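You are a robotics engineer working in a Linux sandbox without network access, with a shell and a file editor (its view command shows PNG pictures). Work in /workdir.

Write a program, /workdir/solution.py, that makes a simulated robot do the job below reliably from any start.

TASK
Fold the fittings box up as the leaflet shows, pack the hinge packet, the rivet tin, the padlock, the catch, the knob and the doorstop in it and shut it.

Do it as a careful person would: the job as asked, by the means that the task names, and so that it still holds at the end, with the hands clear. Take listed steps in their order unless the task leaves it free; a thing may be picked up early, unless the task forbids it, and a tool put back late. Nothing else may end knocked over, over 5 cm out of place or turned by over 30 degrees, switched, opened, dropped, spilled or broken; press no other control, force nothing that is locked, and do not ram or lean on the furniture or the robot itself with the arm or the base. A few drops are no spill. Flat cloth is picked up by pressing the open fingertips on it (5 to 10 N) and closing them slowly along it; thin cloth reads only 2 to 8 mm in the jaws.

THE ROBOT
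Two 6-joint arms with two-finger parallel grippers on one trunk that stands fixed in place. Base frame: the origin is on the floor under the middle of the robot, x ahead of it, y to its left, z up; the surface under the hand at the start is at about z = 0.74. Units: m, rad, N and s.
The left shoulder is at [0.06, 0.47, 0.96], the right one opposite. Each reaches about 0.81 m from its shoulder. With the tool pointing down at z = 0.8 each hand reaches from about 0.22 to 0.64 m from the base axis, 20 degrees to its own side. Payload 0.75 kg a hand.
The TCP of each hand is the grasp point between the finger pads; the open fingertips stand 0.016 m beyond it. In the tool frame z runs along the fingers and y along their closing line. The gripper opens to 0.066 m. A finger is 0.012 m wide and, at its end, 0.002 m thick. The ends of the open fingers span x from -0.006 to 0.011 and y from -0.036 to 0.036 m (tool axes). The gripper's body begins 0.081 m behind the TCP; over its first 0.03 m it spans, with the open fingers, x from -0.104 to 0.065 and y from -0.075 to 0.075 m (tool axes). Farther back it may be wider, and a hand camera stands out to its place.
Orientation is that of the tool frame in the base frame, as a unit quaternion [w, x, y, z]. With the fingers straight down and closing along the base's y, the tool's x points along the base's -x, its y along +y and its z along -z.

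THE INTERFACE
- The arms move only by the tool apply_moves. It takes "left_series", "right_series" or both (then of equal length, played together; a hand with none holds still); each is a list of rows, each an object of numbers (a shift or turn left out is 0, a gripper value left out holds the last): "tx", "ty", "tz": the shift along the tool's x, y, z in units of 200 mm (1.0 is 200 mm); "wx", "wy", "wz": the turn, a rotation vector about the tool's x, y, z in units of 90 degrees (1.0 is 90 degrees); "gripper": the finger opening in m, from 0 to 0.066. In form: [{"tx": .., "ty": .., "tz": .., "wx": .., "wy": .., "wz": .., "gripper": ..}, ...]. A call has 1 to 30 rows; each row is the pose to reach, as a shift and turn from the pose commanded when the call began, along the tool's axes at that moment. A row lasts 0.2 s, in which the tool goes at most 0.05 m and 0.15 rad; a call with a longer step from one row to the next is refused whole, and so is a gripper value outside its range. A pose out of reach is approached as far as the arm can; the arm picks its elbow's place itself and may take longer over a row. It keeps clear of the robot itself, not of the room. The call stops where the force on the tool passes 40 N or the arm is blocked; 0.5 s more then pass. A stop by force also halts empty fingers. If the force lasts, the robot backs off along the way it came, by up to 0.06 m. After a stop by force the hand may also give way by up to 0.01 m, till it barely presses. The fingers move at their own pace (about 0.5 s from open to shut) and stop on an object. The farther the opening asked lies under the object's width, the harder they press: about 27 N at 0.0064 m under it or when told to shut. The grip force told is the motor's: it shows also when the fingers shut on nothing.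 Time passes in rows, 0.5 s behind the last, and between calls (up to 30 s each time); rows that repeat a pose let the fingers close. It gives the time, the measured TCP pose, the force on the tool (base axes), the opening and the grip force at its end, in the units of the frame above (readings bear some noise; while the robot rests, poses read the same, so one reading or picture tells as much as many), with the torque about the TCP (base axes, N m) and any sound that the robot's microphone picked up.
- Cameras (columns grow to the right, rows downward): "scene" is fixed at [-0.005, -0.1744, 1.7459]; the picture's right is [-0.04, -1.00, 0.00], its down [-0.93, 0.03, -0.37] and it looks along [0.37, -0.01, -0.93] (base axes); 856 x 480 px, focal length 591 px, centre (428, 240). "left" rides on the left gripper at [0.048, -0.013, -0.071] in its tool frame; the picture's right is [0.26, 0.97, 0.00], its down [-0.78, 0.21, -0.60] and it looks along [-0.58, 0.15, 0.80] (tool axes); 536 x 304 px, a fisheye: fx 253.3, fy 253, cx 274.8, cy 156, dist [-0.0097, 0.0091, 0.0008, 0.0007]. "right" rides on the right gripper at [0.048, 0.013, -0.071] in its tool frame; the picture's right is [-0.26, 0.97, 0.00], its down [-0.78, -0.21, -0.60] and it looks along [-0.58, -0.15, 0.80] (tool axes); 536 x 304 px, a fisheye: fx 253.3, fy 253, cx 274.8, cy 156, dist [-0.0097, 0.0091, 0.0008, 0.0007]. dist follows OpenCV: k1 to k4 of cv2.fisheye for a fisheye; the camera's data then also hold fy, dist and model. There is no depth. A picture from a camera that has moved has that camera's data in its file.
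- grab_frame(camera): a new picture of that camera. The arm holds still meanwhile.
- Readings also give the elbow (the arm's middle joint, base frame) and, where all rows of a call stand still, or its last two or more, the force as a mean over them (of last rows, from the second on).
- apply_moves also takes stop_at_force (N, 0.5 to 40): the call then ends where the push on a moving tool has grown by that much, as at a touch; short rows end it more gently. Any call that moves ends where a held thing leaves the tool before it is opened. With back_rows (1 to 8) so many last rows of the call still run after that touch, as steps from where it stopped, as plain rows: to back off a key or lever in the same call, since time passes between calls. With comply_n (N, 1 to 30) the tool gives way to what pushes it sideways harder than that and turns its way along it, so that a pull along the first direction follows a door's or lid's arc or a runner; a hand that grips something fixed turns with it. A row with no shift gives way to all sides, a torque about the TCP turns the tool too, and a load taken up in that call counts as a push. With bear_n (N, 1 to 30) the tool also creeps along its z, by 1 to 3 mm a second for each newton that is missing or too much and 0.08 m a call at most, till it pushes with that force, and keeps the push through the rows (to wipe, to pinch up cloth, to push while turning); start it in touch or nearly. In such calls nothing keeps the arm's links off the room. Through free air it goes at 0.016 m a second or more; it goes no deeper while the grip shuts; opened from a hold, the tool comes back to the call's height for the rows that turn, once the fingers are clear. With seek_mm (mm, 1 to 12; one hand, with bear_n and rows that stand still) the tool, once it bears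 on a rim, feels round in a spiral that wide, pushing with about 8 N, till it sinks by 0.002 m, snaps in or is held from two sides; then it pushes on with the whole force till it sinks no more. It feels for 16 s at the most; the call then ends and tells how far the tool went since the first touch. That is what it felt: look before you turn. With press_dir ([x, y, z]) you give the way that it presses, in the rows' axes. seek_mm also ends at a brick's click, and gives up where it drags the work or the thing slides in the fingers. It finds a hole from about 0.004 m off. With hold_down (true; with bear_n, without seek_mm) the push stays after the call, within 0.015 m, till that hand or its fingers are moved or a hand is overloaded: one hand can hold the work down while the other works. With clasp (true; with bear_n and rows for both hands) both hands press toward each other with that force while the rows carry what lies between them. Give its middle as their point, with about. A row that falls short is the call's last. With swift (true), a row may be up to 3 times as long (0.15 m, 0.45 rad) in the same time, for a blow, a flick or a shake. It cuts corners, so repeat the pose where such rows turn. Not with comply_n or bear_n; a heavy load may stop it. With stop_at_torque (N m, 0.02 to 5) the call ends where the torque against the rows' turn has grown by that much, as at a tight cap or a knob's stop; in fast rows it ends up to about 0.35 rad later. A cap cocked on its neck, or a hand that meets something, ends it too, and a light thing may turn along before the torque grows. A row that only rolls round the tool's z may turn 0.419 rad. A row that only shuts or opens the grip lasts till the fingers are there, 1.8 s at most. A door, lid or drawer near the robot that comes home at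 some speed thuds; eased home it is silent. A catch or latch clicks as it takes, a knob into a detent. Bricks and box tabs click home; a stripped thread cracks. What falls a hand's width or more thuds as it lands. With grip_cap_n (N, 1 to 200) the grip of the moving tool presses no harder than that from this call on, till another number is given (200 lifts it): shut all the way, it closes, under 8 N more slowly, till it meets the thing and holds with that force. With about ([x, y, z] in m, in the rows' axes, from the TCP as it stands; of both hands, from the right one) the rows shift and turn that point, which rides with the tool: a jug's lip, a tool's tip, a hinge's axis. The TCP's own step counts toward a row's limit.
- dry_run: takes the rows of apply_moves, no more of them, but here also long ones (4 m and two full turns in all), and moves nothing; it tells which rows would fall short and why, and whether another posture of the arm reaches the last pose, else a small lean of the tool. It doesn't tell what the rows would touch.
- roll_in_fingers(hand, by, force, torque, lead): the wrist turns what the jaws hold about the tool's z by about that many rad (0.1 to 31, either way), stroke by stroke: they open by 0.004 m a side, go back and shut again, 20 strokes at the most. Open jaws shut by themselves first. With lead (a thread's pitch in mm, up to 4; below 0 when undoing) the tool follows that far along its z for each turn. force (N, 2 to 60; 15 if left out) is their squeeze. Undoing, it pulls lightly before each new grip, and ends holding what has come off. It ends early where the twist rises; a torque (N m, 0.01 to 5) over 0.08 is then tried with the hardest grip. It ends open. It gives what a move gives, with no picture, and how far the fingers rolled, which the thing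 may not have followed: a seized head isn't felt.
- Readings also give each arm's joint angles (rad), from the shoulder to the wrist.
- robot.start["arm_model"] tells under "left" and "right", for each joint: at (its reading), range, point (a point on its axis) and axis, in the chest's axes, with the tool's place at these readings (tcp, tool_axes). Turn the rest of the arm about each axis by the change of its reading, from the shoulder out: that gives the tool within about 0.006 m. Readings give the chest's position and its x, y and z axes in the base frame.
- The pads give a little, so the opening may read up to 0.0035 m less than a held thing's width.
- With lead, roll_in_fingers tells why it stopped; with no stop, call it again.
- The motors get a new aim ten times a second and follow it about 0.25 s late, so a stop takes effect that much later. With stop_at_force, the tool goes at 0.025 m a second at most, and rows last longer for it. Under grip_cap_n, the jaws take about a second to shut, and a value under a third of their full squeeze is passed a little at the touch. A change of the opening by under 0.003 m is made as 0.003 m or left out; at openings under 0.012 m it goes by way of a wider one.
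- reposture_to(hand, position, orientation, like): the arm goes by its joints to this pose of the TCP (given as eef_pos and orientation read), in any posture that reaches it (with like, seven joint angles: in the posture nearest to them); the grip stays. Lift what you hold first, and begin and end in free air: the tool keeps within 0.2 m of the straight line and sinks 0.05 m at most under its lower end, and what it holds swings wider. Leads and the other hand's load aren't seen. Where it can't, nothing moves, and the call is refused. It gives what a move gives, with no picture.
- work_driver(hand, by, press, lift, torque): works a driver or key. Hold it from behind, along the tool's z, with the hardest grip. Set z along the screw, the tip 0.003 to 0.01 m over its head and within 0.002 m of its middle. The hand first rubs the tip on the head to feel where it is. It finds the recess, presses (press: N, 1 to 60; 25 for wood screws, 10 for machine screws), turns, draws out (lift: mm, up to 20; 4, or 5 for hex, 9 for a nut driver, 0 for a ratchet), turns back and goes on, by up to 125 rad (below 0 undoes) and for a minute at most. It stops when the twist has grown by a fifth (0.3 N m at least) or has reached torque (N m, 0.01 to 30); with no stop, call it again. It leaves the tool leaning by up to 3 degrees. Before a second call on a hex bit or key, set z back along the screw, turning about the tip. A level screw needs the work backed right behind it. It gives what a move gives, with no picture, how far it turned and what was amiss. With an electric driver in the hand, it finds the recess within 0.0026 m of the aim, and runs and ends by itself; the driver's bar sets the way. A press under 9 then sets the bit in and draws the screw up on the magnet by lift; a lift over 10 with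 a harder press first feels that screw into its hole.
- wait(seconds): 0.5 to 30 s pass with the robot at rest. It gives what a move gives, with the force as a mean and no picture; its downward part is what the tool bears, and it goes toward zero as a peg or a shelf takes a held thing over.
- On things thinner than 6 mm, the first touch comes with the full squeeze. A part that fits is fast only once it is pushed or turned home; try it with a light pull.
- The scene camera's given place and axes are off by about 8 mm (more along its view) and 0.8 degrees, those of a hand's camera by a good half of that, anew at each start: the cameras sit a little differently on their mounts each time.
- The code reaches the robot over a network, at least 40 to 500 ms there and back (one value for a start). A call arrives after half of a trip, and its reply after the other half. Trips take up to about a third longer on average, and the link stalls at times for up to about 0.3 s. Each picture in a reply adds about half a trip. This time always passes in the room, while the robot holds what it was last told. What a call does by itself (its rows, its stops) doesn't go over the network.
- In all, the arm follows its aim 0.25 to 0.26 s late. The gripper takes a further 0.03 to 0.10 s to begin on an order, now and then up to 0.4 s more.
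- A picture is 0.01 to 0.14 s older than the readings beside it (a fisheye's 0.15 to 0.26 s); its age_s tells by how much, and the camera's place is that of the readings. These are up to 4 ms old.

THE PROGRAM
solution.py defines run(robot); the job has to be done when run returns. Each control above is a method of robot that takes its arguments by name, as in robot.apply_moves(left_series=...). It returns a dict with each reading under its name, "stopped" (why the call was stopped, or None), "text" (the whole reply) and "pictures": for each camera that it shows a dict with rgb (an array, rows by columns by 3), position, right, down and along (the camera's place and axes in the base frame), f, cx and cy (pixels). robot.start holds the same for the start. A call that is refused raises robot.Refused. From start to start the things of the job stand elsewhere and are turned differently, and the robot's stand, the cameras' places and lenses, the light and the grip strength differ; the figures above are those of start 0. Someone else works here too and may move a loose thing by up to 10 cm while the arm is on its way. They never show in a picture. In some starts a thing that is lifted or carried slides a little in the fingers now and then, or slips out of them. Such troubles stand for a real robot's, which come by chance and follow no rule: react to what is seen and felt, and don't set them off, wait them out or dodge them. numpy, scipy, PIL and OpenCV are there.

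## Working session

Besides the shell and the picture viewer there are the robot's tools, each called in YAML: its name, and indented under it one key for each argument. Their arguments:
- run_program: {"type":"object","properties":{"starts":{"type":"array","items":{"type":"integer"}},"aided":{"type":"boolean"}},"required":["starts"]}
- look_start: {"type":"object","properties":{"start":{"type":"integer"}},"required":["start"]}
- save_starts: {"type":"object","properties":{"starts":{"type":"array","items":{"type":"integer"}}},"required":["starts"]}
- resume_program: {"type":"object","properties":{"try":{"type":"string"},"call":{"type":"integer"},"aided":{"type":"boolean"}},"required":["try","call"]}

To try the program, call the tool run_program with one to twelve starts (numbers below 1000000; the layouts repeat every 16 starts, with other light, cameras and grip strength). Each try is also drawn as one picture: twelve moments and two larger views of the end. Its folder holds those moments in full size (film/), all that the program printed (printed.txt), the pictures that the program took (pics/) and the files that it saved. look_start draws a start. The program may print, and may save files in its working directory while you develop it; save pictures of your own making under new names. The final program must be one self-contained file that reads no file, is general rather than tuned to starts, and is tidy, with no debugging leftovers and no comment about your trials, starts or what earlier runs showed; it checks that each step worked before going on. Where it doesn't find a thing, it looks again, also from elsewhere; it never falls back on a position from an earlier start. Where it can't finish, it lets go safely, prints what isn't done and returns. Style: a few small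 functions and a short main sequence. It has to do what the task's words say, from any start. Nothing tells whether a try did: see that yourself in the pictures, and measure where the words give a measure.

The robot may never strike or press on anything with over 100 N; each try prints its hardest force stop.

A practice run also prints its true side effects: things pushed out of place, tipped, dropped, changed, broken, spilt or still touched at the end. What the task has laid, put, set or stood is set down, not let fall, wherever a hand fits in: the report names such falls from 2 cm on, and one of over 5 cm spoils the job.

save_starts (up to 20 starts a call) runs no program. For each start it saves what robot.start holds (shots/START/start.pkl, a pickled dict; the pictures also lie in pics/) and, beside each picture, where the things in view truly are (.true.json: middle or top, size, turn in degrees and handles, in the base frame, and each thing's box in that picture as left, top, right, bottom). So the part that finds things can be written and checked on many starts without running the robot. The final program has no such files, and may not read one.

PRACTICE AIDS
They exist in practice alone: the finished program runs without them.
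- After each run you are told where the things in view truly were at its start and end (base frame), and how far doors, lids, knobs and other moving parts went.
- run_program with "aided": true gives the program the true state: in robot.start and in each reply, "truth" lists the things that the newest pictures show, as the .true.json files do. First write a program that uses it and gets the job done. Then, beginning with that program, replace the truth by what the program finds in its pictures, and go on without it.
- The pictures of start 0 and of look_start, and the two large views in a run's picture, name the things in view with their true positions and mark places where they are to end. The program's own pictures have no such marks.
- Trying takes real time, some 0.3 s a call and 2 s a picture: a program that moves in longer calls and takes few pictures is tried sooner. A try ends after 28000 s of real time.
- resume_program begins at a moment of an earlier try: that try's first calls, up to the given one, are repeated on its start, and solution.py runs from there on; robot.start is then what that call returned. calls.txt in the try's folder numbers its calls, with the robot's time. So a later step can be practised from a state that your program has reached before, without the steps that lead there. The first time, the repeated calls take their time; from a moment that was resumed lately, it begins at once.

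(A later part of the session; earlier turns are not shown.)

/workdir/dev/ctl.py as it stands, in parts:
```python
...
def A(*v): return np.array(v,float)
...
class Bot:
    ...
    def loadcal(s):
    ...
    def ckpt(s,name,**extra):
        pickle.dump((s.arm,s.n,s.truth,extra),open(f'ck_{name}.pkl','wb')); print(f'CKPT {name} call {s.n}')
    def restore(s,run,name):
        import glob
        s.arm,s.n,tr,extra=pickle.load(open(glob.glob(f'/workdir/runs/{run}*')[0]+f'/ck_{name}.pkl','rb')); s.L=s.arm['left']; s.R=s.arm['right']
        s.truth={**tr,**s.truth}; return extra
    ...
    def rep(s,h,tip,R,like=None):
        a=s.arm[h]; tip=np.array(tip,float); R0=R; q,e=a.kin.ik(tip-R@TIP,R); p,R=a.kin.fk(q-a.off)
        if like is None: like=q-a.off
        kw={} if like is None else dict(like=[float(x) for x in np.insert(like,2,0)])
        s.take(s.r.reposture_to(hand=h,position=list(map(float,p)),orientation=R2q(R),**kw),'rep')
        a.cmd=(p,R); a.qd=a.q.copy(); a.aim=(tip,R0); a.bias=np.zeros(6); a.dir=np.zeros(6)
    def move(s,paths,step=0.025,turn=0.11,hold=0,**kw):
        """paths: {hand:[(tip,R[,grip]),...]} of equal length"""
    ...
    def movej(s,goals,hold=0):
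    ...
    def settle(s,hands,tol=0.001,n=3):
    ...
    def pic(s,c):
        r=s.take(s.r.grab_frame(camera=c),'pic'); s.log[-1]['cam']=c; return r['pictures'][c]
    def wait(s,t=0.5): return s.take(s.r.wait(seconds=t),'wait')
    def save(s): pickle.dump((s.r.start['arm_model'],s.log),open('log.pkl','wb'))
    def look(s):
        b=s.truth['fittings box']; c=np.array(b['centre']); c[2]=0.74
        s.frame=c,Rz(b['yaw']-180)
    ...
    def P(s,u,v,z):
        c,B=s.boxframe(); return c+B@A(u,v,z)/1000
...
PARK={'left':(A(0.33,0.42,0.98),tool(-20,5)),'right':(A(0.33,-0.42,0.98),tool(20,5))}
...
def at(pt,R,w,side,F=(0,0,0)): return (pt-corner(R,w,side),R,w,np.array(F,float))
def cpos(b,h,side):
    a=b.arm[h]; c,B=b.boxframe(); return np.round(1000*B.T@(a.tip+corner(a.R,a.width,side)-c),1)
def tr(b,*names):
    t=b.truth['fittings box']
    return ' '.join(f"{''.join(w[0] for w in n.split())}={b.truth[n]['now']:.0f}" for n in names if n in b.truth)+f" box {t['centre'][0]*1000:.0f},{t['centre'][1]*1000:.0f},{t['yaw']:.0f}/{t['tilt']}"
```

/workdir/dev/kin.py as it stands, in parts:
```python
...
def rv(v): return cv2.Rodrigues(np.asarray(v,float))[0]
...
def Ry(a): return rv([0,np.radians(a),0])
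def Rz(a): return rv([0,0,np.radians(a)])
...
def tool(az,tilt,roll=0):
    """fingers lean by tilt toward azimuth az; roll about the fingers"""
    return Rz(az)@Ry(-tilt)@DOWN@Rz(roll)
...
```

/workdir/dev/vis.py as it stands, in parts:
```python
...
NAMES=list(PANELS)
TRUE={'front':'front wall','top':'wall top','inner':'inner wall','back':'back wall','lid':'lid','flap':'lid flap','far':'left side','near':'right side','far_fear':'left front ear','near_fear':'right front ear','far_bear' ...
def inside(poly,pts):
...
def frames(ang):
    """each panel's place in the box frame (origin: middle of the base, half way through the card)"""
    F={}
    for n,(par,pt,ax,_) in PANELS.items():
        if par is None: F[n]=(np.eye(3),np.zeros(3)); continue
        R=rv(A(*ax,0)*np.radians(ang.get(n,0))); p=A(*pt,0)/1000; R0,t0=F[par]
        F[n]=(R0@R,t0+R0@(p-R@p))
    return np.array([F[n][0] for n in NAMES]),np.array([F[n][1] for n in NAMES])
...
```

resume_program:
  try: "023_start3"
  call: 54
  aided: true

```text
start 3: the program crashed; ended at 195 s after 8 calls; force stops 1, the hardest at 40 N; side effects: order box is still touched; order box right side is still touched; picture: runs/024_start3/film.png
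truly, at the start (base frame, m): fittings box middle [0.431, 0.046, 0.741], turned 175.0 degrees; hinge packet middle [0.342, -0.304, 0.75], turned -164.0 degrees; fittings box inside top [0.431, 0.045, 0.743], turned 175.0 degrees; rivet tin middle [0.45, -0.361, 0.75], turned 37.0 degrees; padlock middle [0.686, -0.288, 0.748], turned 63.0 degrees; catch middle [0.304, 0.286, 0.748], turned -53.0 degrees; knob middle [0.542, 0.375, 0.752], turned 35.0 degrees; doorstop middle [0.468, 0.294, 0.751], turned -63.0 degrees; fittings box right front ear middle [0.318, 0.157, 0.741], turned to -0.0 degrees (shut 90.0, open 0.0); fittings box inner wall middle [0.445, 0.203, 0.741], turned to -0.0 degrees (shut 90.0, open 0.0); fittings box wall top middle [0.442, 0.174, 0.741], turned to -0.0 degrees (shut 90.0, open 0.0); fittings box front wall middle [0.44, 0.146, 0.741], turned to -0.0 degrees (shut 90.0, open 0.0); fittings box right lid wing middle [0.302, -0.14, 0.741], turned to 0.0 degrees (shut 90.0, open 0.0); fittings box lid middle [0.413, -0.147, 0.741], turned to 0.0 degrees (shut 90.0, open 0.0); fittings box right back ear middle [0.3, -0.041, 0.741], turned to 0.0 degrees (shut 90.0, open 0.0); fittings box right side middle [0.309, 0.058, 0.741], turned to 0.0 degrees (shut 90.0, open 0.0)
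truly, at the end (base frame, m): fittings box middle [0.439, 0.036, 0.741], turned 175.0 degrees; hinge packet middle [0.342, -0.304, 0.75], turned -164.0 degrees; fittings box inside top [0.439, 0.034, 0.743], turned 175.0 degrees; rivet tin middle [0.45, -0.361, 0.75], turned 37.0 degrees; padlock middle [0.686, -0.288, 0.748], turned 63.0 degrees; knob middle [0.542, 0.375, 0.752], turned 35.0 degrees; doorstop middle [0.468, 0.294, 0.751], turned -63.0 degrees; fittings box right side middle [0.364, 0.043, 0.756], turned to 144.5 degrees (shut 90.0, open 0.0); fittings box left side middle [0.561, 0.025, 0.742], turned to 0.4 degrees (shut 90.0, open 0.0); fittings box right front ear middle [0.365, 0.14, 0.766], turned to -25.0 degrees (shut 90.0, open 0.0); fittings box back wall middle [0.43, -0.063, 0.742], turned to 0.2 degrees (shut 90.0, open 0.0); fittings box front wall middle [0.448, 0.135, 0.742], turned to 0.6 degrees (shut 90.0, open 0.0); fittings box right back ear middle [0.348, -0.053, 0.766], turned to -25.0 degrees (shut 90.0, open 0.0); fittings box left back ear middle [0.552, -0.074, 0.742], turned to 0.5 degrees (shut 90.0, open 0.0); fittings box left front ear middle [0.57, 0.124, 0.742], turned to 0.4 degrees (shut 90.0, open 0.0); fittings box wall top middle [0.451, 0.164, 0.742], turned to -0.2 degrees (shut 90.0, open 0.0)
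truly, parts that move: fittings box right front ear turns from 90 (shut) to 0 (open) degrees: -0 at the start, -25.4 to 0.1 on the way, -25 at the end; fittings box inner wall turns from 90 (shut) to 0 (open) degrees: -0 at the start, -0 to -0 on the way, -0 at the end; fittings box wall top turns from 90 (shut) to 0 (open) degrees: -0 at the start, -0.2 to -0 on the way, -0.2 at the end; fittings box front wall turns from 90 (shut) to 0 (open) degrees: -0 at the start, -0 to 0.6 on the way, 0.6 at the end; fittings box right lid wing turns from 90 (shut) to 0 (open) degrees: 0 at the start, 0 to 0 on the way, 0 at the end; fittings box lid turns from 90 (shut) to 0 (open) degrees: 0 at the start, 0 to 0 on the way, 0 at the end; fittings box right back ear turns from 90 (shut) to 0 (open) degrees: 0 at the start, -25.4 to 0 on the way, -25 at the end; fittings box right side turns from 90 (shut) to 0 (open) degrees: 0 at the start, 0 to 145.2 on the way, 144.5 at the end
135      [-65.5  16.9  32.1] [-11.1   9.6   6.4] [-0.6  0.5 20.1] rs=137 rfe=-4 box 433,40,175/0
135      [-64.1  16.7  31.2] [-4.7  2.3  4.8] [-2.6 -2.1 21. ] rs=139 rfe=-9 box 434,40,175/0
off      [-131.3   16.7   27.6] [ 1.7 -1.2  2.6] [-2.3 -1.4 21.4] rs=83 rfe=-0 box 434,40,175/0
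closed   [-124.2   15.9   28.8] [-4.5  6.1  4.7] [-2.6 -1.1 21.1] rs=83 rfe=-0 box 434,40,175/0
150      [-64.6  15.   25.4] [-15.1  14.5  18.9] [-1.1  0.4 19.8] rs=144 rfe=-18 box 435,39,175/0
off      [-117.8   14.6   36.1] [ 6.9 -8.1 -7.3] [-1.5 -2.7 21.1] rs=84 rfe=-9 box 435,39,175/0
   !! stops so far: 1, the hardest at 40 N
   !! stopped in row 8 (right hand): the force on the tool passed its limit at 40 N (the readings are from after the stop); the commanded pose is now the measured one
Traceback (most recent call last):
  File "solution.py", line 17, in run
    b.move({'left':[top(th,3) for th in list(range(70,T,15))+[T]]},step=0.012); st(T); b.pic('left')
    ~~~~~~^^^^^^^^^^^^^^^^^^^^^^^^^^^^^^^^^^^^^^^^^^^^^^^^^^^^^^^^^^^^^^^^^^^^
  File "/workdir/dev/ctl.py", line 80, in move
    return s.play(seq,**kw)
           ~~~~~~^^^^^^^^^^
  File "/workdir/dev/ctl.py", line 104, in play
    if r['stopped'] or 'out of reach' in r['text']: s.save(); raise RuntimeError('stopped')
                                                              ^^^^^^^^^^^^^^^^^^^^^^^^^^^^^
RuntimeError: stopped
```

```bash
cd /workdir; cat > solution.py <<'EOF'
import sys; sys.path.insert(0,'/workdir/dev')
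from ctl import *
def run(robot):
    b=Bot(robot); b.restore('023','c'); b.look(); B=b.frame[1]; phi=15
    R=B@Ry(-phi)@tool(-90,30,0); side=-np.sign(R[0,1]); V=15
    def st(tag): print(f'{tag!s:8s}',cpos(b,'left',side),b.L.F,b.R.F,tr(b,'right side','right front ear'),b.truth['right side']['now'],b.last['time_s'])
    def arc(th,f,t,w=0.066,r=51.4,n=1.5,d=8):
        c,s=np.cos(np.radians(th)),np.sin(np.radians(th)); a=np.radians(max(th,86-phi))
        return at(b.P(-96.4-r*c-n*s+d*np.cos(a),V,1.5+r*s-n*c-d*np.sin(a)),R,w,side,B@(A(c,0,-s)*f+A(s,0,c)*t))
    for T in(5,10,15,30,60,120):
        b.move({'left':[arc(th,0,3) for th in(70,80,90,100,110,120,131)]},step=0.02)
        for k in range(max(1,T//30)): b.wait(min(T,30))
        st(T)
        b.move({'left':[arc(th,0,0) for th in (120,100,80,60)]}); st('off')
    for k in range(3): b.wait(30); st('rest')
    b.ckpt('c')
    b.save()
EOF
```

```text
(no output)
```

resume_program:
  try: "023_start3"
  call: 54
  aided: true

```text
start 3: the program ran to its end; ended at 511 s after 25 calls; force stops 0; side effects: order box is still touched; picture: runs/025_start3/film.png
truly, at the start (base frame, m): fittings box middle [0.431, 0.046, 0.741], turned 175.0 degrees; hinge packet middle [0.342, -0.304, 0.75], turned -164.0 degrees; fittings box inside top [0.431, 0.045, 0.743], turned 175.0 degrees; rivet tin middle [0.45, -0.361, 0.75], turned 37.0 degrees; padlock middle [0.686, -0.288, 0.748], turned 63.0 degrees; catch middle [0.304, 0.286, 0.748], turned -53.0 degrees; knob middle [0.542, 0.375, 0.752], turned 35.0 degrees; doorstop middle [0.468, 0.294, 0.751], turned -63.0 degrees; fittings box right front ear middle [0.318, 0.157, 0.741], turned to -0.0 degrees (shut 90.0, open 0.0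); fittings box inner wall middle [0.445, 0.203, 0.741], turned to -0.0 degrees (shut 90.0, open 0.0); fittings box wall top middle [0.442, 0.174, 0.741], turned to -0.0 degrees (shut 90.0, open 0.0); fittings box front wall middle [0.44, 0.146, 0.741], turned to -0.0 degrees (shut 90.0, open 0.0); fittings box right lid wing middle [0.302, -0.14, 0.741], turned to 0.0 degrees (shut 90.0, open 0.0); fittings box lid middle [0.413, -0.147, 0.741], turned to 0.0 degrees (shut 90.0, open 0.0); fittings box right back ear middle [0.3, -0.041, 0.741], turned to 0.0 degrees (shut 90.0, open 0.0); fittings box right side middle [0.309, 0.058, 0.741], turned to 0.0 degrees (shut 90.0, open 0.0)
truly, at the end (base frame, m): fittings box middle [0.435, 0.04, 0.741], turned 175.0 degrees; hinge packet middle [0.342, -0.304, 0.75], turned -164.0 degrees; fittings box inside top [0.435, 0.038, 0.743], turned 175.0 degrees; rivet tin middle [0.45, -0.361, 0.75], turned 37.0 degrees; padlock middle [0.686, -0.288, 0.748], turned 63.0 degrees; knob middle [0.542, 0.375, 0.752], turned 35.0 degrees; doorstop middle [0.468, 0.294, 0.751], turned -63.0 degrees; fittings box right side middle [0.335, 0.049, 0.767], turned to 80.5 degrees (shut 90.0, open 0.0); fittings box left side middle [0.557, 0.028, 0.742], turned to 0.2 degrees (shut 90.0, open 0.0); fittings box right front ear middle [0.344, 0.149, 0.767], turned to -1.1 degrees (shut 90.0, open 0.0); fittings box back wall middle [0.426, -0.06, 0.741], turned to 0.1 degrees (shut 90.0, open 0.0); fittings box front wall middle [0.445, 0.139, 0.742], turned to 0.0 degrees (shut 90.0, open 0.0); fittings box left back ear middle [0.547, -0.071, 0.742], turned to 0.3 degrees (shut 90.0, open 0.0); fittings box right back ear middle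 [0.325, -0.05, 0.767], turned to -1.1 degrees (shut 90.0, open 0.0); fittings box left front ear middle [0.566, 0.128, 0.742], turned to 0.1 degrees (shut 90.0, open 0.0); fittings box wall top middle [0.448, 0.168, 0.742], turned to -0.0 degrees (shut 90.0, open 0.0)
truly, parts that move: fittings box right front ear turns from 90 (shut) to 0 (open) degrees: -0 at the start, -3 to -0 on the way, -1.1 at the end; fittings box inner wall turns from 90 (shut) to 0 (open) degrees: -0 at the start, -0 to -0 on the way, -0 at the end; fittings box wall top turns from 90 (shut) to 0 (open) degrees: -0 at the start, -0 to -0 on the way, -0 at the end; fittings box front wall turns from 90 (shut) to 0 (open) degrees: -0 at the start, -0 to -0 on the way, 0 at the end; fittings box right lid wing turns from 90 (shut) to 0 (open) degrees: 0 at the start, 0 to 0 on the way, 0 at the end; fittings box lid turns from 90 (shut) to 0 (open) degrees: 0 at the start, 0 to 0 on the way, 0 at the end; fittings box right back ear turns from 90 (shut) to 0 (open) degrees: 0 at the start, -2.9 to 0 on the way, -1.1 at the end; fittings box right side turns from 90 (shut) to 0 (open) degrees: 0 at the start, 0 to 135.9 on the way, 80.5 at the end
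5        [-66.7  16.8  33.6] [-7.6  4.7  6.1] [-1.6  0.6 20.6] rs=135 rfe=-1 box 433,40,175/0 134.8 158.8
off      [-121.6   16.4   37.7] [ 7.2 -7.9 -6.1] [-1.  -0.5 20.5] rs=79 rfe=-1 box 433,40,175/0 78.6 160.2
10       [-66.2  17.7  33.1] [-6.9  6.   4.5] [-1.4 -0.4 19.6] rs=136 rfe=-3 box 433,40,175/0 135.8 173.0
off      [-121.4   15.9   36.2] [ 7.7 -9.6 -6.5] [-1.2 -0.4 20.3] rs=80 rfe=-1 box 433,40,175/0 80.4 174.4
15       [-66.8  17.1  32.7] [-5.5  3.2  4.8] [-3.8 -2.3 20. ] rs=135 rfe=-2 box 433,40,175/0 135.2 192.1
off      [-121.1   15.    36.9] [ 7.9 -8.5 -6.9] [-2.6 -3.2 21.8] rs=80 rfe=-1 box 433,40,175/0 80.4 193.6
30       [-65.2  16.9  33.4] [-3.7  2.   4.2] [-2.  -0.9 19.5] rs=136 rfe=-3 box 434,40,175/0 135.9 226.3
off      [-121.7   15.4   37.1] [ 7.2 -8.6 -6.3] [-1.6 -0.7 21. ] rs=81 rfe=-1 box 434,40,175/0 80.6 227.8
60       [-65.2  16.1  32.6] [-3.4  1.1  3.5] [-0.7  0.6 20.6] rs=136 rfe=-3 box 434,40,175/0 135.9 291.2
off      [-120.1   13.8   36.8] [ 8.2 -8.9 -6.6] [-1.  -1.1 20.4] rs=81 rfe=-1 box 434,40,175/0 80.7 292.7
120      [-64.5  15.9  33. ] [-2.3  0.3  2.9] [ 0.4  0.  20.1] rs=136 rfe=-2 box 435,40,175/0 135.6 417.4
off      [-121.    15.    36.6] [ 8.6 -8.6 -6.7] [-0.6 -0.3 20.2] rs=81 rfe=-1 box 435,40,175/0 80.7 418.8
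rest     [-121.4   15.5   39.7] [ 2.  -2.2 -3.4] [ 0.1 -0.3 20. ] rs=81 rfe=-1 box 435,40,175/0 80.6 449.5
rest     [-121.4   15.1   41.7] [ 1.  -1.1 -2. ] [-0.5  0.2 20.1] rs=81 rfe=-1 box 435,40,175/0 80.6 480.1
rest     [-121.3   14.8   42.7] [ 0.6 -0.9 -0.7] [-0.3 -0.4 20. ] rs=80 rfe=-1 box 435,40,175/0 80.5 510.8
CKPT c call 79
```

```bash
cd /workdir; cat > dev/job.py <<'EOF'
from ctl import *
from vis import *
Z=A(0,0,1); OPEN=0.066
OTHER={'left':'right','right':'left'}
def see(b,*cams):
    for c in cams: b.pic(c)
    t=b.truth['fittings box']; c=np.array(t['centre']); c[2]=0.74; b.frame=c,Rz(t['yaw']-180)
    b.ang={n:b.truth[k]['now'] for n,k in TRUE.items() if k in b.truth}
def st(b,tag,*names):
    t=b.truth['fittings box']; c,B=b.frame
    print(f"{tag!s:9s} t{b.last['time_s']:.0f} box {t['centre'][0]*1000:.0f},{t['centre'][1]*1000:.0f},{t['centre'][2]*1000-741:.0f},{t['yaw']:.0f}/{t['tilt']}",' '.join(f"{n}={b.truth[TRUE[n]]['now']:.0f}" for n in names if TRUE[n] in b.truth),
          *[f"{h[0]}{np.round(1000*B.T@(a.tip-c)).astype(int)} e{np.round(1000*B.T@(a.tip-a.aim[0])).astype(int)} F{np.round(B.T@a.F).astype(int)}" for h,a in b.arm.items()])
def G(b,p,R,w=OPEN,side=0,F=(0,0,0)):
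    """goal in the box frame (mm)"""
    B=b.frame[1]; R=B@R
    return (b.P(*p)-R@A(-0.0045*np.clip(R[2,0]*8,-1,1),side*w/2,0),R,w,B@np.array(F,float))
def raised(g,z): return (g[0]+Z*z,g[1],g[2])
def rise(b,*hands,z=0.84):
    b.move({h:[(A(*b.arm[h].aim[0][:2],max(z,b.arm[h].aim[0][2])),b.arm[h].aim[1])] for h in hands})
def over(b,**goals):
    low=[h for h in goals if b.arm[h].aim[0][2]<0.83]
    if low: rise(b,*low)
    b.movej({h:(A(*g[0][:2],max(g[0][2],0.84)),g[1],g[2]) for h,g in goals.items()})
def park(b,*hands): over(b,**{h:PARK[h]+(OPEN,) for h in hands})
def hold(b,h,p,R,N=17,w=OPEN):
    g=G(b,(*p,3),R,w); over(b,**{h:g}); b.move({h:[raised(g,0.005)]})
    g=G(b,(*p,3),R,w,F=(0,0,-N)); b.move({h:[g[:3],g]},step=0.003); return g
def drag(b,h,p,R,x,y,yaw=180,N=10):
    g=hold(b,h,p,R,N); c,B=b.frame; F=b.P(*p,3); b.frame=A(x,y,0.74),Rz(yaw-180); d=b.P(*p,3)-F
    g=G(b,(*p,3),R,F=(0,0,-N)); f=0.37*N*d/np.linalg.norm(d)
    b.move({h:[(b.arm[h].aim[0],b.arm[h].aim[1],OPEN,g[3]+f),g[:3]+(g[3]+f,),g]},step=0.012,turn=0.05); st(b,'dragged')
    b.move({h:[g[:3],raised(g,0.02)]})
def spring(L,th,r): return 1.08*L*np.radians(max(min(th,21),0.45*th))/r
class Hinge:
    def __init__(s,name,p,e,r,L,az,lean=30,phi=7):
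        s.name=name; s.p=A(*p,1.5); s.e=A(*e,0); s.r=r; s.L=L; s.phi=phi
        s.R=rv(np.cross(Z,s.e)*np.radians(phi))@tool(az,lean); s.side=np.sign(s.R[:,1]@s.e)
    def axes(s,th):
        c,n=np.cos(np.radians(th)),np.sin(np.radians(th)); return s.e*c+Z*n,Z*c-s.e*n
    def at(s,b,th,dr=0,f=0,t=0,d=0,n=1.5):
        rad,nor=s.axes(th); p=s.p+rad*(s.r+dr)-nor*n-d*s.axes(max(th,94-s.phi))[0]; p[2]=max(p[2],0)
        return G(b,p,s.R,OPEN,s.side,nor*t-rad*f)
def pry(b,H,h,g,f=10,top=40):
    o=OTHER[h]; B=b.frame[1]
    def counter(f): return g[:3]+(g[3]+B@H.e*0.5*f,)
    a=H.at(b,0,dr=5); over(b,**{h:a}); b.move({h:[raised(a,0.003)]}); b.settle([h]); see(b,h)
    b.move({h:[H.at(b,0,dr=4,t=-2)]},step=0.002)
    b.move({h:[H.at(b,0,f=f,t=-1)],o:[counter(f)]},step=0.002); st(b,'in',H.name)
    T=(top/2,top); b.move({h:[H.at(b,th,f=f,t=spring(H.L,th,H.r)+2,n=1) for th in T],o:[counter(f*np.cos(np.radians(th))) for th in T]},step=0.03,hold=5); st(b,'pried',H.name)
    b.move({h:[H.at(b,top),H.at(b,top,dr=15)],o:[g]}); see(b,h); st(b,'set',H.name)
def bend(b,H,h,end,dwell=6):
    th=b.ang[H.name]; b.move({h:[H.at(b,max(th,30),dr=15),H.at(b,th,dr=10,d=8),H.at(b,th,dr=1,d=8)]},step=0.015)
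    T=np.linspace(th,end,int((end-th)/12)+2)
    b.move({h:[H.at(b,t,f=3*np.clip((80-t)/40,0,1),t=spring(H.L,t,H.r-8),d=8) for t in T]},step=0.015); st(b,'bent',H.name); b.wait(dwell); st(b,'bent',H.name)
    b.move({h:[H.at(b,t,d=8) for t in np.linspace(end,0.6*end-15,5)]}); rise(b,h); see(b,h); st(b,'rest',H.name)
def crease(b,H,h,g,end,f=10):
    for i in range(3):
        if b.ang[H.name]<9: pry(b,H,h,g,f)
    bend(b,H,h,end)
def on(b,panel,u,v,z,**ang):
    R,t=frames({**b.ang,**ang}); k=NAMES.index(panel); return R[k]@A(u,v,z)+t[k]*1000+Z*1.5,R[k][:,2]
def ear(b,name,h,R,end=135):
    su=1 if name.startswith('far') else -1; sv=1 if 'fear' in name else -1
    def at(e,f=0,z=0):
        p,n=on(b,name,su*145.9,sv*(70.7+34),-9.5,**{name:e}); return G(b,p+R[:,2]*13+Z*z,R,0,F=n*f)
    e=b.ang[name]; over(b,**{h:at(e-20)}); b.move({h:[at(e-20)]})
    b.move({h:[at(t,spring(46.5,t,34)) for t in np.linspace(e,end,10)]},step=0.015); st(b,'ear',name); b.wait(6); st(b,'ear',name)
    b.move({h:[at(t) for t in np.linspace(end,0.6*end-15,5)]}); rise(b,h); see(b,h); st(b,'rest',name,name.split('_')[0])
EOF
cat > solution.py <<'EOF'
import sys; sys.path.insert(0,'/workdir/dev')
from job import *
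def run(robot):
    b=Bot(robot); b.loadcal()
    for h in PARK: b.rep(h,*PARK[h])
    see(b,'scene'); HR=tool(90,35)
    drag(b,'right',(0,-5),HR,0.40,0.06); see(b,'right'); st(b,'placed')
    for s,n in((1,'far'),(-1,'near')):
        g=hold(b,'right',(-30*s,-5),HR); see(b,'right'); st(b,'held')
        crease(b,Hinge(n,(96.4*s,15),(s,0),51.4,141,-90),'left',g,133)
        b.ckpt(n,frame=b.frame,ang=b.ang); park(b,'left')
    g=hold(b,'right',(0,-40),HR); see(b,'right')
    for n in('far_fear','near_fear'): ear(b,n,'left',tool(-60,20))
    b.ckpt('ears',frame=b.frame,ang=b.ang,g=g)
    b.save()
EOF
```

```text
(no output)
```

run_program:
  starts: [3]
  aided: true

```text
start 3: the program ran to its end; ended at 140 s after 84 calls; force stops 0; side effects: order box is still touched; picture: runs/026_start3/film.png
truly, at the start (base frame, m): fittings box middle [0.431, 0.046, 0.741], turned 175.0 degrees; hinge packet middle [0.342, -0.304, 0.75], turned -164.0 degrees; fittings box inside top [0.431, 0.045, 0.743], turned 175.0 degrees; rivet tin middle [0.45, -0.361, 0.75], turned 37.0 degrees; padlock middle [0.686, -0.288, 0.748], turned 63.0 degrees; catch middle [0.304, 0.286, 0.748], turned -53.0 degrees; knob middle [0.542, 0.375, 0.752], turned 35.0 degrees; doorstop middle [0.468, 0.294, 0.751], turned -63.0 degrees; fittings box right front ear middle [0.318, 0.157, 0.741], turned to -0.0 degrees (shut 90.0, open 0.0); fittings box inner wall middle [0.445, 0.203, 0.741], turned to -0.0 degrees (shut 90.0, open 0.0); fittings box wall top middle [0.442, 0.174, 0.741], turned to -0.0 degrees (shut 90.0, open 0.0); fittings box front wall middle [0.44, 0.146, 0.741], turned to -0.0 degrees (shut 90.0, open 0.0); fittings box right lid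 wing middle [0.302, -0.14, 0.741], turned to 0.0 degrees (shut 90.0, open 0.0); fittings box lid middle [0.413, -0.147, 0.741], turned to 0.0 degrees (shut 90.0, open 0.0); fittings box right back ear middle [0.3, -0.041, 0.741], turned to 0.0 degrees (shut 90.0, open 0.0); fittings box right side middle [0.309, 0.058, 0.741], turned to 0.0 degrees (shut 90.0, open 0.0)
truly, at the end (base frame, m): fittings box middle [0.402, 0.034, 0.741], turned -179.0 degrees; hinge packet middle [0.342, -0.304, 0.75], turned -164.0 degrees; fittings box inside top [0.402, 0.032, 0.743], turned -179.0 degrees; rivet tin middle [0.45, -0.361, 0.75], turned 37.0 degrees; padlock middle [0.686, -0.288, 0.748], turned 63.0 degrees; catch middle [0.304, 0.286, 0.748], turned -53.0 degrees; knob middle [0.542, 0.375, 0.752], turned 35.0 degrees; doorstop middle [0.468, 0.294, 0.751], turned -63.0 degrees; fittings box back wall middle [0.404, -0.066, 0.741], turned to 0.2 degrees (shut 90.0, open 0.0); fittings box right front ear middle [0.3, 0.133, 0.767], turned to 1.2 degrees (shut 90.0, open 0.0); fittings box left side middle [0.504, 0.036, 0.767], turned to 78.4 degrees (shut 90.0, open 0.0); fittings box left back ear middle [0.505, -0.064, 0.766], turned to -0.2 degrees (shut 90.0, open 0.0); fittings box right side middle [0.301, 0.033, 0.767], turned to 78.7 degrees (shut 90.0, open 0.0); fittings box right back ear middle [0.302, -0.067, 0.766], turned to -0.8 degrees (shut 90.0, open 0.0); fittings box front wall middle [0.401, 0.134, 0.742], turned to 0.1 degrees (shut 90.0, open 0.0); fittings box wall top middle [0.4, 0.163, 0.742], turned to 0.4 degrees (shut 90.0, open 0.0)
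truly, parts that move: fittings box right front ear turns from 90 (shut) to 0 (open) degrees: -0 at the start, -0.9 to 1.2 on the way, 1.2 at the end; fittings box inner wall turns from 90 (shut) to 0 (open) degrees: -0 at the start, -0 to -0 on the way, 0 at the end; fittings box wall top turns from 90 (shut) to 0 (open) degrees: -0 at the start, -0 to 0.4 on the way, 0.4 at the end; fittings box front wall turns from 90 (shut) to 0 (open) degrees: -0 at the start, -0 to 0.2 on the way, 0.1 at the end; fittings box right lid wing turns from 90 (shut) to 0 (open) degrees: 0 at the start, 0 to 0 on the way, 0 at the end; fittings box lid turns from 90 (shut) to 0 (open) degrees: 0 at the start, -0.1 to 0 on the way, -0.1 at the end; fittings box right back ear turns from 90 (shut) to 0 (open) degrees: 0 at the start, -0.9 to 0.2 on the way, -0.8 at the end; fittings box right side turns from 90 (shut) to 0 (open) degrees: 0 at the start, 0 to 134.6 on the way, 78.7 at the end
] r[-35  -1   4] e[-5  0 -2] F[-6 -4 23]
set       t33 box 408,51,0,179/0 far=12 l[120   9  52] e[2 2 2] F[-18  12   2] r[-33  -2   4] e[-5  0 -2] F[-3 -2 23]
bent      t38 box 408,51,0,180/0 far=134 l[32 13 41] e[-4  1  0] F[15 -8 -4] r[-34  -2   4] e[-6  0 -2] F[-1 -1 25]
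bent      t44 box 408,51,0,180/0 far=134 l[31 13 41] e[-4  2  0] F[12 -6 -3] r[-34  -2   4] e[-6 -1 -2] F[-1  0 25]
rest      t48 box 408,51,0,180/0 far=78 l[88 13 99] e[ 1  3 -1] F[ 8 -5 -7] r[-34  -2   4] e[-6  0 -2] F[-1  0 25]
CKPT far call 31
held      t58 box 404,43,0,-180/0  l[-76 379 241] e[-2  2  1] F[ 7 -1  0] r[34  3  3] e[ 0 -3 -2] F[ 1  5 21]
in        t68 box 404,40,0,-179/0 near=1 l[-115    9    9] e[ 0 -2  2] F[-18   6   6] r[35  2  3] e[ 0 -6 -2] F[13 10 22]
pried     t70 box 404,40,0,-179/0 near=8 l[-68  23  45] e[36 12  5] F[ 1 -3 -6] r[35  1  3] e[ 0 -6 -2] F[ 6  3 24]
set       t72 box 404,40,0,-179/0 near=8 l[-118   14   51] e[-2 -1  2] F[ 7 -9 -6] r[34  3  3] e[ 0 -7 -2] F[ 4  4 22]
in        t79 box 404,39,0,-179/0 near=8 l[-114   11    8] e[1 0 2] F[-15   5   6] r[33  2  3] e[-1 -7 -2] F[ 9  4 22]
pried     t81 box 405,39,0,-179/0 near=68 l[-84  14  46] e[20  3  6] F[-4 -2 -5] r[33  2  3] e[-1 -7 -3] F[14 10 24]
set       t82 box 405,39,0,-179/0 near=33 l[-116   11   52] e[ 0 -1  3] F[ 5 -8 -7] r[32  2  3] e[-1 -8 -2] F[ -8 -10  24]
bent      t87 box 405,39,0,-179/0 near=134 l[-34  10  42] e[ 1 -1  2] F[-9  6  4] r[32  2  3] e[-1 -8 -2] F[-7 -6 23]
bent      t94 box 405,39,0,-179/0 near=135 l[-33  10  42] e[ 2 -2  2] F[-8  5  5] r[32  3  3] e[-1 -8 -2] F[-5 -6 24]
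rest      t96 box 405,39,0,-179/0 near=79 l[-87  10 104] e[ 0 -1  4] F[ 0  0 -7] r[32  3  3] e[-1 -8 -2] F[-4 -6 22]
CKPT near call 64
ear       t114 box 403,35,0,-179/0 far_fear=-1 l[80 41 50] e[ 0 -5  4] F[-11   9   2] r[  2 -35   3] e[ 0 -2 -2] F[ 4  4 24]
ear       t121 box 402,35,0,-179/0 far_fear=-1 l[81 40 50] e[ 0 -6  4] F[-7  6  2] r[  2 -35   3] e[-1 -2 -2] F[ 5  6 24]
rest      t124 box 402,35,0,-179/0 far_fear=-1 far=78 l[ 83  85 102] e[-2 -1  2] F[ 1  0 -8] r[  3 -35   3] e[-1 -3 -2] F[ 4  6 25]
ear       t130 box 402,34,0,-179/0 near_fear=1 l[-79  42  46] e[-7 -4  0] F[-5  9  1] r[  3 -35   3] e[-1 -3 -2] F[ 5  5 24]
ear       t137 box 402,34,0,-179/0 near_fear=1 l[-78  41  46] e[-7 -5  1] F[-3  6  2] r[  2 -35   3] e[-1 -3 -2] F[ 3  4 27]
rest      t140 box 402,34,0,-179/0 near_fear=1 near=79 l[-76  86 102] e[-1 -1  2] F[ 0 -1 -7] r[  2 -34   3] e[-1 -3 -2] F[ 4  3 26]
CKPT ears call 84
```

```bash
cd /workdir; head -14 runs/026_start3/printed.txt; python3 dev/mos.py 026 left 4 0.7
```

```text
calibration of start 3
dragged   t12 box 410,48,0,178/0  l[-72 360 235] e[-2  0 -5] F[ 5 -2  1] r[  7 -12   4] e[  7 -11  -2] F[5 4 8]
placed    t14 box 410,50,0,178/0  l[-95 367 235] e[-2  0 -5] F[ 6 -2  2] r[-10   6  23] e[ 0 -3 -3] F[ 8 12 -7]
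held      t19 box 410,49,0,178/0  l[-95 368 235] e[-2  0 -5] F[ 4 -1  1] r[-34  -1   4] e[-4 -1 -2] F[ 4  8 23]
in        t30 box 409,50,0,179/0 far=3 l[112  16   9] e[-3  5  3] F[ 31 -11  -7] r[-34  -1   4] e[-4 -1 -2] F[-6 -1 24]
pried     t32 box 408,51,0,179/0 far=12 l[65 -9 32] e[-39 -20  -8] F[12 -8 -3] r[-35  -1   4] e[-5  0 -2] F[-6 -4 23]
set       t33 box 408,51,0,179/0 far=12 l[120   9  52] e[2 2 2] F[-18  12   2] r[-33  -2   4] e[-5  0 -2] F[-3 -2 23]
bent      t38 box 408,51,0,180/0 far=134 l[32 13 41] e[-4  1  0] F[15 -8 -4] r[-34  -2   4] e[-6  0 -2] F[-1 -1 25]
bent      t44 box 408,51,0,180/0 far=134 l[31 13 41] e[-4  2  0] F[12 -6 -3] r[-34  -2   4] e[-6 -1 -2] F[-1  0 25]
rest      t48 box 408,51,0,180/0 far=78 l[88 13 99] e[ 1  3 -1] F[ 8 -5 -7] r[-34  -2   4] e[-6  0 -2] F[-1  0 25]
CKPT far call 31
held      t58 box 404,43,0,-180/0  l[-76 379 241] e[-2  2  1] F[ 7 -1  0] r[34  3  3] e[ 0 -3 -2] F[ 1  5 21]
in        t68 box 404,40,0,-179/0 near=1 l[-115    9    9] e[ 0 -2  2] F[-18   6   6] r[35  2  3] e[ 0 -6 -2] F[13 10 22]
pried     t70 box 404,40,0,-179/0 near=8 l[-68  23  45] e[36 12  5] F[ 1 -3 -6] r[35  1  3] e[ 0 -6 -2] F[ 6  3 24]
```

View /workdir/tmp/a.png

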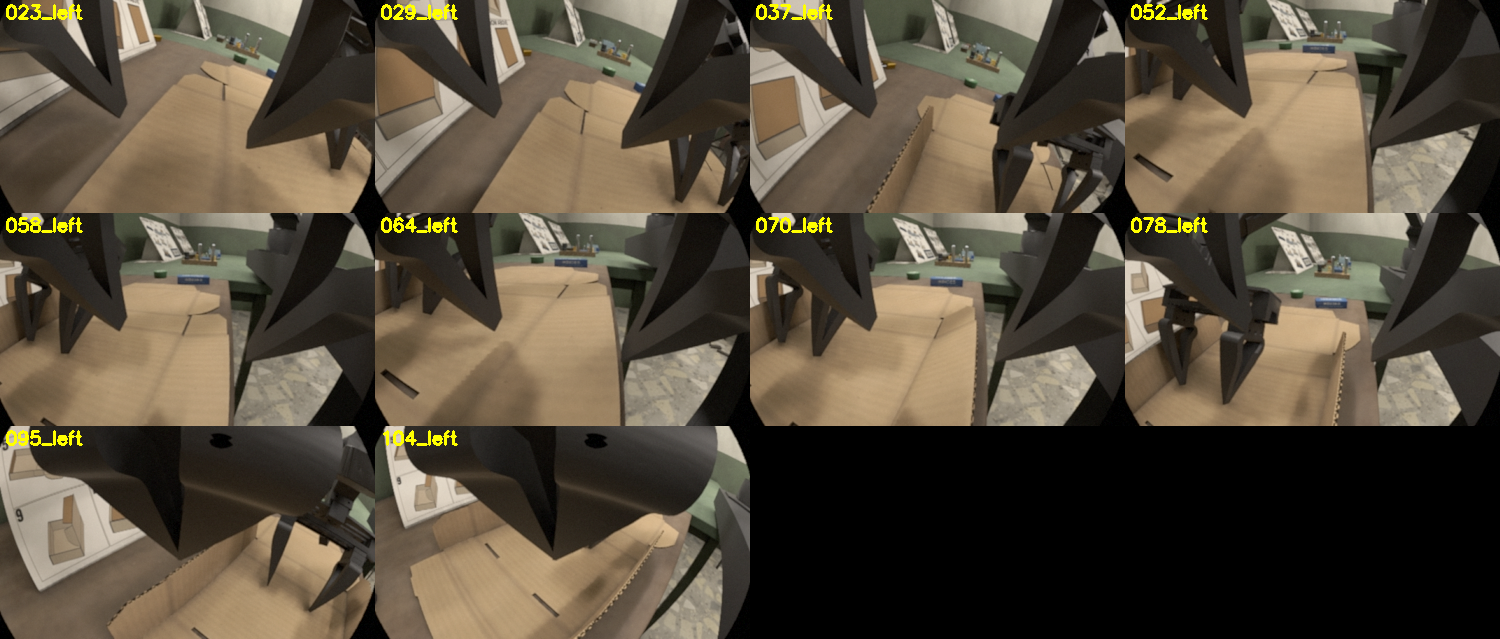

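```bash
cd /workdir; tail -22 runs/026_start3/calls.txt; python3 - <<'EOF'
import sys,pickle; sys.path.insert(0,'dev')
from job import *
am,log=pickle.load(open('runs/026_start3/log.pkl','rb'))
for i,l in enumerate(log[66:],66):
    t=l['truth']['fittings box']; c=np.array(t['centre']); c[2]=.74; B=Rz(t['yaw']-180); d=l['left']
    print(i,l['tag'],l['t'],np.round(1000*B.T@(d['p']+d['R']@TIP-c)),d['w'],np.round(d['q'],2))
EOF
```

```text
63 96.5 s apply_moves
64 96.7 s grab_frame
65 100.4 s apply_moves
66 101.9 s apply_moves
67 103.2 s apply_moves
68 104.6 s apply_moves
69 106.3 s apply_moves
70 106.5 s grab_frame
71 110.0 s apply_moves
72 111.3 s apply_moves
73 113.9 s apply_moves
74 120.6 s wait
75 122.3 s apply_moves
76 123.5 s apply_moves
77 123.7 s grab_frame
78 126.0 s apply_moves
79 127.3 s apply_moves
80 130.0 s apply_moves
81 136.6 s wait
82 138.3 s apply_moves
83 139.8 s apply_moves
84 139.9 s grab_frame
66 move 101.9 [-69. 381. 240.] 0.066 [ 0.17 -0.32  2.11  0.05  1.25 -0.21]
67 move 103.2 [-70. 381. 240.] 0.066 [ 0.17 -0.32  2.11  0.05  1.25 -0.21]
68 move 104.6 [-70. 381. 240.] 0.066 [ 0.17 -0.32  2.11  0.05  1.25 -0.21]
69 move 106.3 [-70. 382. 240.] 0.066 [ 0.17 -0.32  2.11  0.05  1.25 -0.21]
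70 pic 106.3 [-70. 382. 240.] 0.066 [ 0.17 -0.32  2.11  0.05  1.25 -0.21]
71 move 110.0 [127.  87. 104.] 0.0 [ 0.57  0.68  1.25  0.23  0.9  -0.58]
72 move 111.3 [125.  87.  37.] 0.0 [ 0.57  0.79  1.3   0.27  0.75 -0.64]
73 move 113.9 [80. 41. 50.] 0.0 [ 0.7   0.74  1.35  0.21  0.72 -0.47]
74 wait 120.6 [82. 40. 50.] 0.0 [ 0.7   0.74  1.35  0.21  0.72 -0.47]
75 move 122.3 [84. 84. 45.] 0.0 [ 0.63  0.67  1.49  0.25  0.67 -0.58]
76 move 123.5 [ 83.  85. 102.] 0.0 [ 0.63  0.57  1.45  0.22  0.8  -0.54]
77 pic 123.5 [ 83.  85. 102.] 0.0 [ 0.63  0.57  1.45  0.22  0.8  -0.54]
78 move 126.0 [-124.   90.  102.] 0.0 [ 1.    0.18  2.11  0.04  0.51 -0.05]
79 move 127.3 [-126.   92.   37.] 0.0 [ 1.    0.34  2.16  0.08  0.3  -0.11]
80 move 130.0 [-79.  43.  46.] 0.0 [ 0.96  0.47  1.88  0.1   0.45 -0.15]
81 wait 136.6 [-78.  42.  46.] 0.0 [ 0.97  0.47  1.87  0.1   0.45 -0.15]
82 move 138.3 [-77.  86.  47.] 0.0 [ 0.9   0.39  2.03  0.15  0.38 -0.26]
83 move 139.8 [-76.  86. 102.] 0.0 [ 0.9   0.26  1.98  0.11  0.55 -0.21]
84 pic 139.8 [-76.  86. 102.] 0.0 [ 0.9   0.26  1.98  0.11  0.55 -0.21]
```

```bash
cd /workdir; cat > solution.py <<'EOF'
import sys; sys.path.insert(0,'/workdir/dev')
from job import *
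def run(robot):
    b=Bot(robot); b.__dict__.update(b.restore('026','ears')); see(b,'right'); print(b.ang)
    name='near_fear'; su,sv=-1,1; R=tool(-60,20); h='left'
    def at(e,f=0,z=0):
        p,n=on(b,name,su*145.9,sv*(70.7+34),-9.5,**{name:e}); return G(b,p+R[:,2]*13+Z*z,R,0,F=n*f)
    over(b,left=at(-20)); b.move({h:[at(-20)]})
    for e in(-10,0,15,30,45):
        b.move({h:[at(e,1)]}); b.pic('right'); st(b,e,name,'near')
    b.pic('left')
    b.save()
EOF
```

```text
(no output)
```

resume_program:
  try: "026_start3"
  call: 84
  aided: true

```text
start 3: the program ran to its end; ended at 148 s after 14 calls; force stops 0; side effects: order box is still touched; order box right front ear is still touched; picture: runs/027_start3/film.png
truly, at the start (base frame, m): fittings box middle [0.431, 0.046, 0.741], turned 175.0 degrees; hinge packet middle [0.342, -0.304, 0.75], turned -164.0 degrees; fittings box inside top [0.431, 0.045, 0.743], turned 175.0 degrees; rivet tin middle [0.45, -0.361, 0.75], turned 37.0 degrees; padlock middle [0.686, -0.288, 0.748], turned 63.0 degrees; catch middle [0.304, 0.286, 0.748], turned -53.0 degrees; knob middle [0.542, 0.375, 0.752], turned 35.0 degrees; doorstop middle [0.468, 0.294, 0.751], turned -63.0 degrees; fittings box right front ear middle [0.318, 0.157, 0.741], turned to -0.0 degrees (shut 90.0, open 0.0); fittings box inner wall middle [0.445, 0.203, 0.741], turned to -0.0 degrees (shut 90.0, open 0.0); fittings box wall top middle [0.442, 0.174, 0.741], turned to -0.0 degrees (shut 90.0, open 0.0); fittings box front wall middle [0.44, 0.146, 0.741], turned to -0.0 degrees (shut 90.0, open 0.0); fittings box right lid wing middle [0.302, -0.14, 0.741], turned to 0.0 degrees (shut 90.0, open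 0.0); fittings box lid middle [0.413, -0.147, 0.741], turned to 0.0 degrees (shut 90.0, open 0.0); fittings box right back ear middle [0.3, -0.041, 0.741], turned to 0.0 degrees (shut 90.0, open 0.0); fittings box right side middle [0.309, 0.058, 0.741], turned to 0.0 degrees (shut 90.0, open 0.0)
truly, at the end (base frame, m): fittings box middle [0.402, 0.034, 0.742], turned -179.0 degrees; hinge packet middle [0.342, -0.304, 0.75], turned -164.0 degrees; fittings box inside top [0.402, 0.032, 0.743], turned -179.0 degrees; rivet tin middle [0.45, -0.361, 0.75], turned 37.0 degrees; padlock middle [0.686, -0.288, 0.748], turned 63.0 degrees; catch middle [0.304, 0.286, 0.748], turned -53.0 degrees; knob middle [0.542, 0.375, 0.752], turned 35.0 degrees; doorstop middle [0.468, 0.294, 0.751], turned -63.0 degrees; fittings box right front ear middle [0.314, 0.132, 0.766], turned to 8.7 degrees (shut 90.0, open 0.0); fittings box back wall middle [0.404, -0.066, 0.741], turned to 0.3 degrees (shut 90.0, open 0.0); fittings box right side middle [0.311, 0.033, 0.767], turned to 102.4 degrees (shut 90.0, open 0.0); fittings box left side middle [0.504, 0.035, 0.767], turned to 78.4 degrees (shut 90.0, open 0.0); fittings box front wall middle [0.401, 0.134, 0.742], turned to -0.3 degrees (shut 90.0, open 0.0); fittings box right back ear middle [0.312, -0.067, 0.766], turned to -0.8 degrees (shut 90.0, open 0.0); fittings box wall top middle [0.4, 0.163, 0.741], turned to 0.3 degrees (shut 90.0, open 0.0); fittings box left back ear middle [0.505, -0.064, 0.766], turned to -0.2 degrees (shut 90.0, open 0.0)
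truly, parts that move: fittings box right front ear turns from 90 (shut) to 0 (open) degrees: -0 at the start, -0.9 to 8.7 on the way, 8.7 at the end; fittings box inner wall turns from 90 (shut) to 0 (open) degrees: -0 at the start, -0 to 1.1 on the way, 1.1 at the end; fittings box wall top turns from 90 (shut) to 0 (open) degrees: -0 at the start, -0 to 0.4 on the way, 0.3 at the end; fittings box front wall turns from 90 (shut) to 0 (open) degrees: -0 at the start, -0.3 to 0.2 on the way, -0.3 at the end; fittings box right lid wing turns from 90 (shut) to 0 (open) degrees: 0 at the start, 0 to 0 on the way, 0 at the end; fittings box lid turns from 90 (shut) to 0 (open) degrees: 0 at the start, -0.2 to 0 on the way, -0.2 at the end; fittings box right back ear turns from 90 (shut) to 0 (open) degrees: 0 at the start, -0.9 to 0.2 on the way, -0.8 at the end; fittings box right side turns from 90 (shut) to 0 (open) degrees: 0 at the start, 0 to 134.6 on the way, 102.4 at the end
{'front': 0.1, 'top': 0.4, 'inner': 0.0, 'back': 0.2, 'lid': -0.2, 'flap': 0.0, 'far': 78.4, 'near': 78.7, 'far_fear': -0.6, 'near_fear': 1.2, 'far_bear': -0.2, 'near_bear': -0.8, 'near_wing': 0.0}
-10       t143 box 402,34,0,-179/0 near_fear=1 near=79 l[-118   96   35] e[-1  1 -1] F[ 1 -3 -5] r[  2 -35   4] e[-1 -3 -2] F[ 3  4 26]
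0         t145 box 402,34,0,-179/0 near_fear=3 near=80 l[-112   98   37] e[-1  0  0] F[-2  1 -8] r[  2 -35   4] e[-1 -3 -2] F[ 2  3 26]
15        t146 box 402,34,0,-179/0 near_fear=6 near=88 l[-103   97   41] e[-1 -1  2] F[-7  6  1] r[  2 -35   4] e[-1 -3 -2] F[ 2  4 25]
30        t147 box 402,34,0,-179/0 near_fear=8 near=96 l[-95  95  42] e[-2 -2  1] F[-6  7  2] r[  2 -35   3] e[-1 -3 -2] F[ 2  3 26]
45        t148 box 402,34,1,-179/0 near_fear=9 near=102 l[-90  92  43] e[-5 -2  1] F[-9  9  3] r[  2 -35   4] e[-1 -3 -2] F[ 2  3 25]
```

```bash
cd /workdir; python3 dev/mos.py 027 -6: 3 0.95
```

```text
(no output)
```

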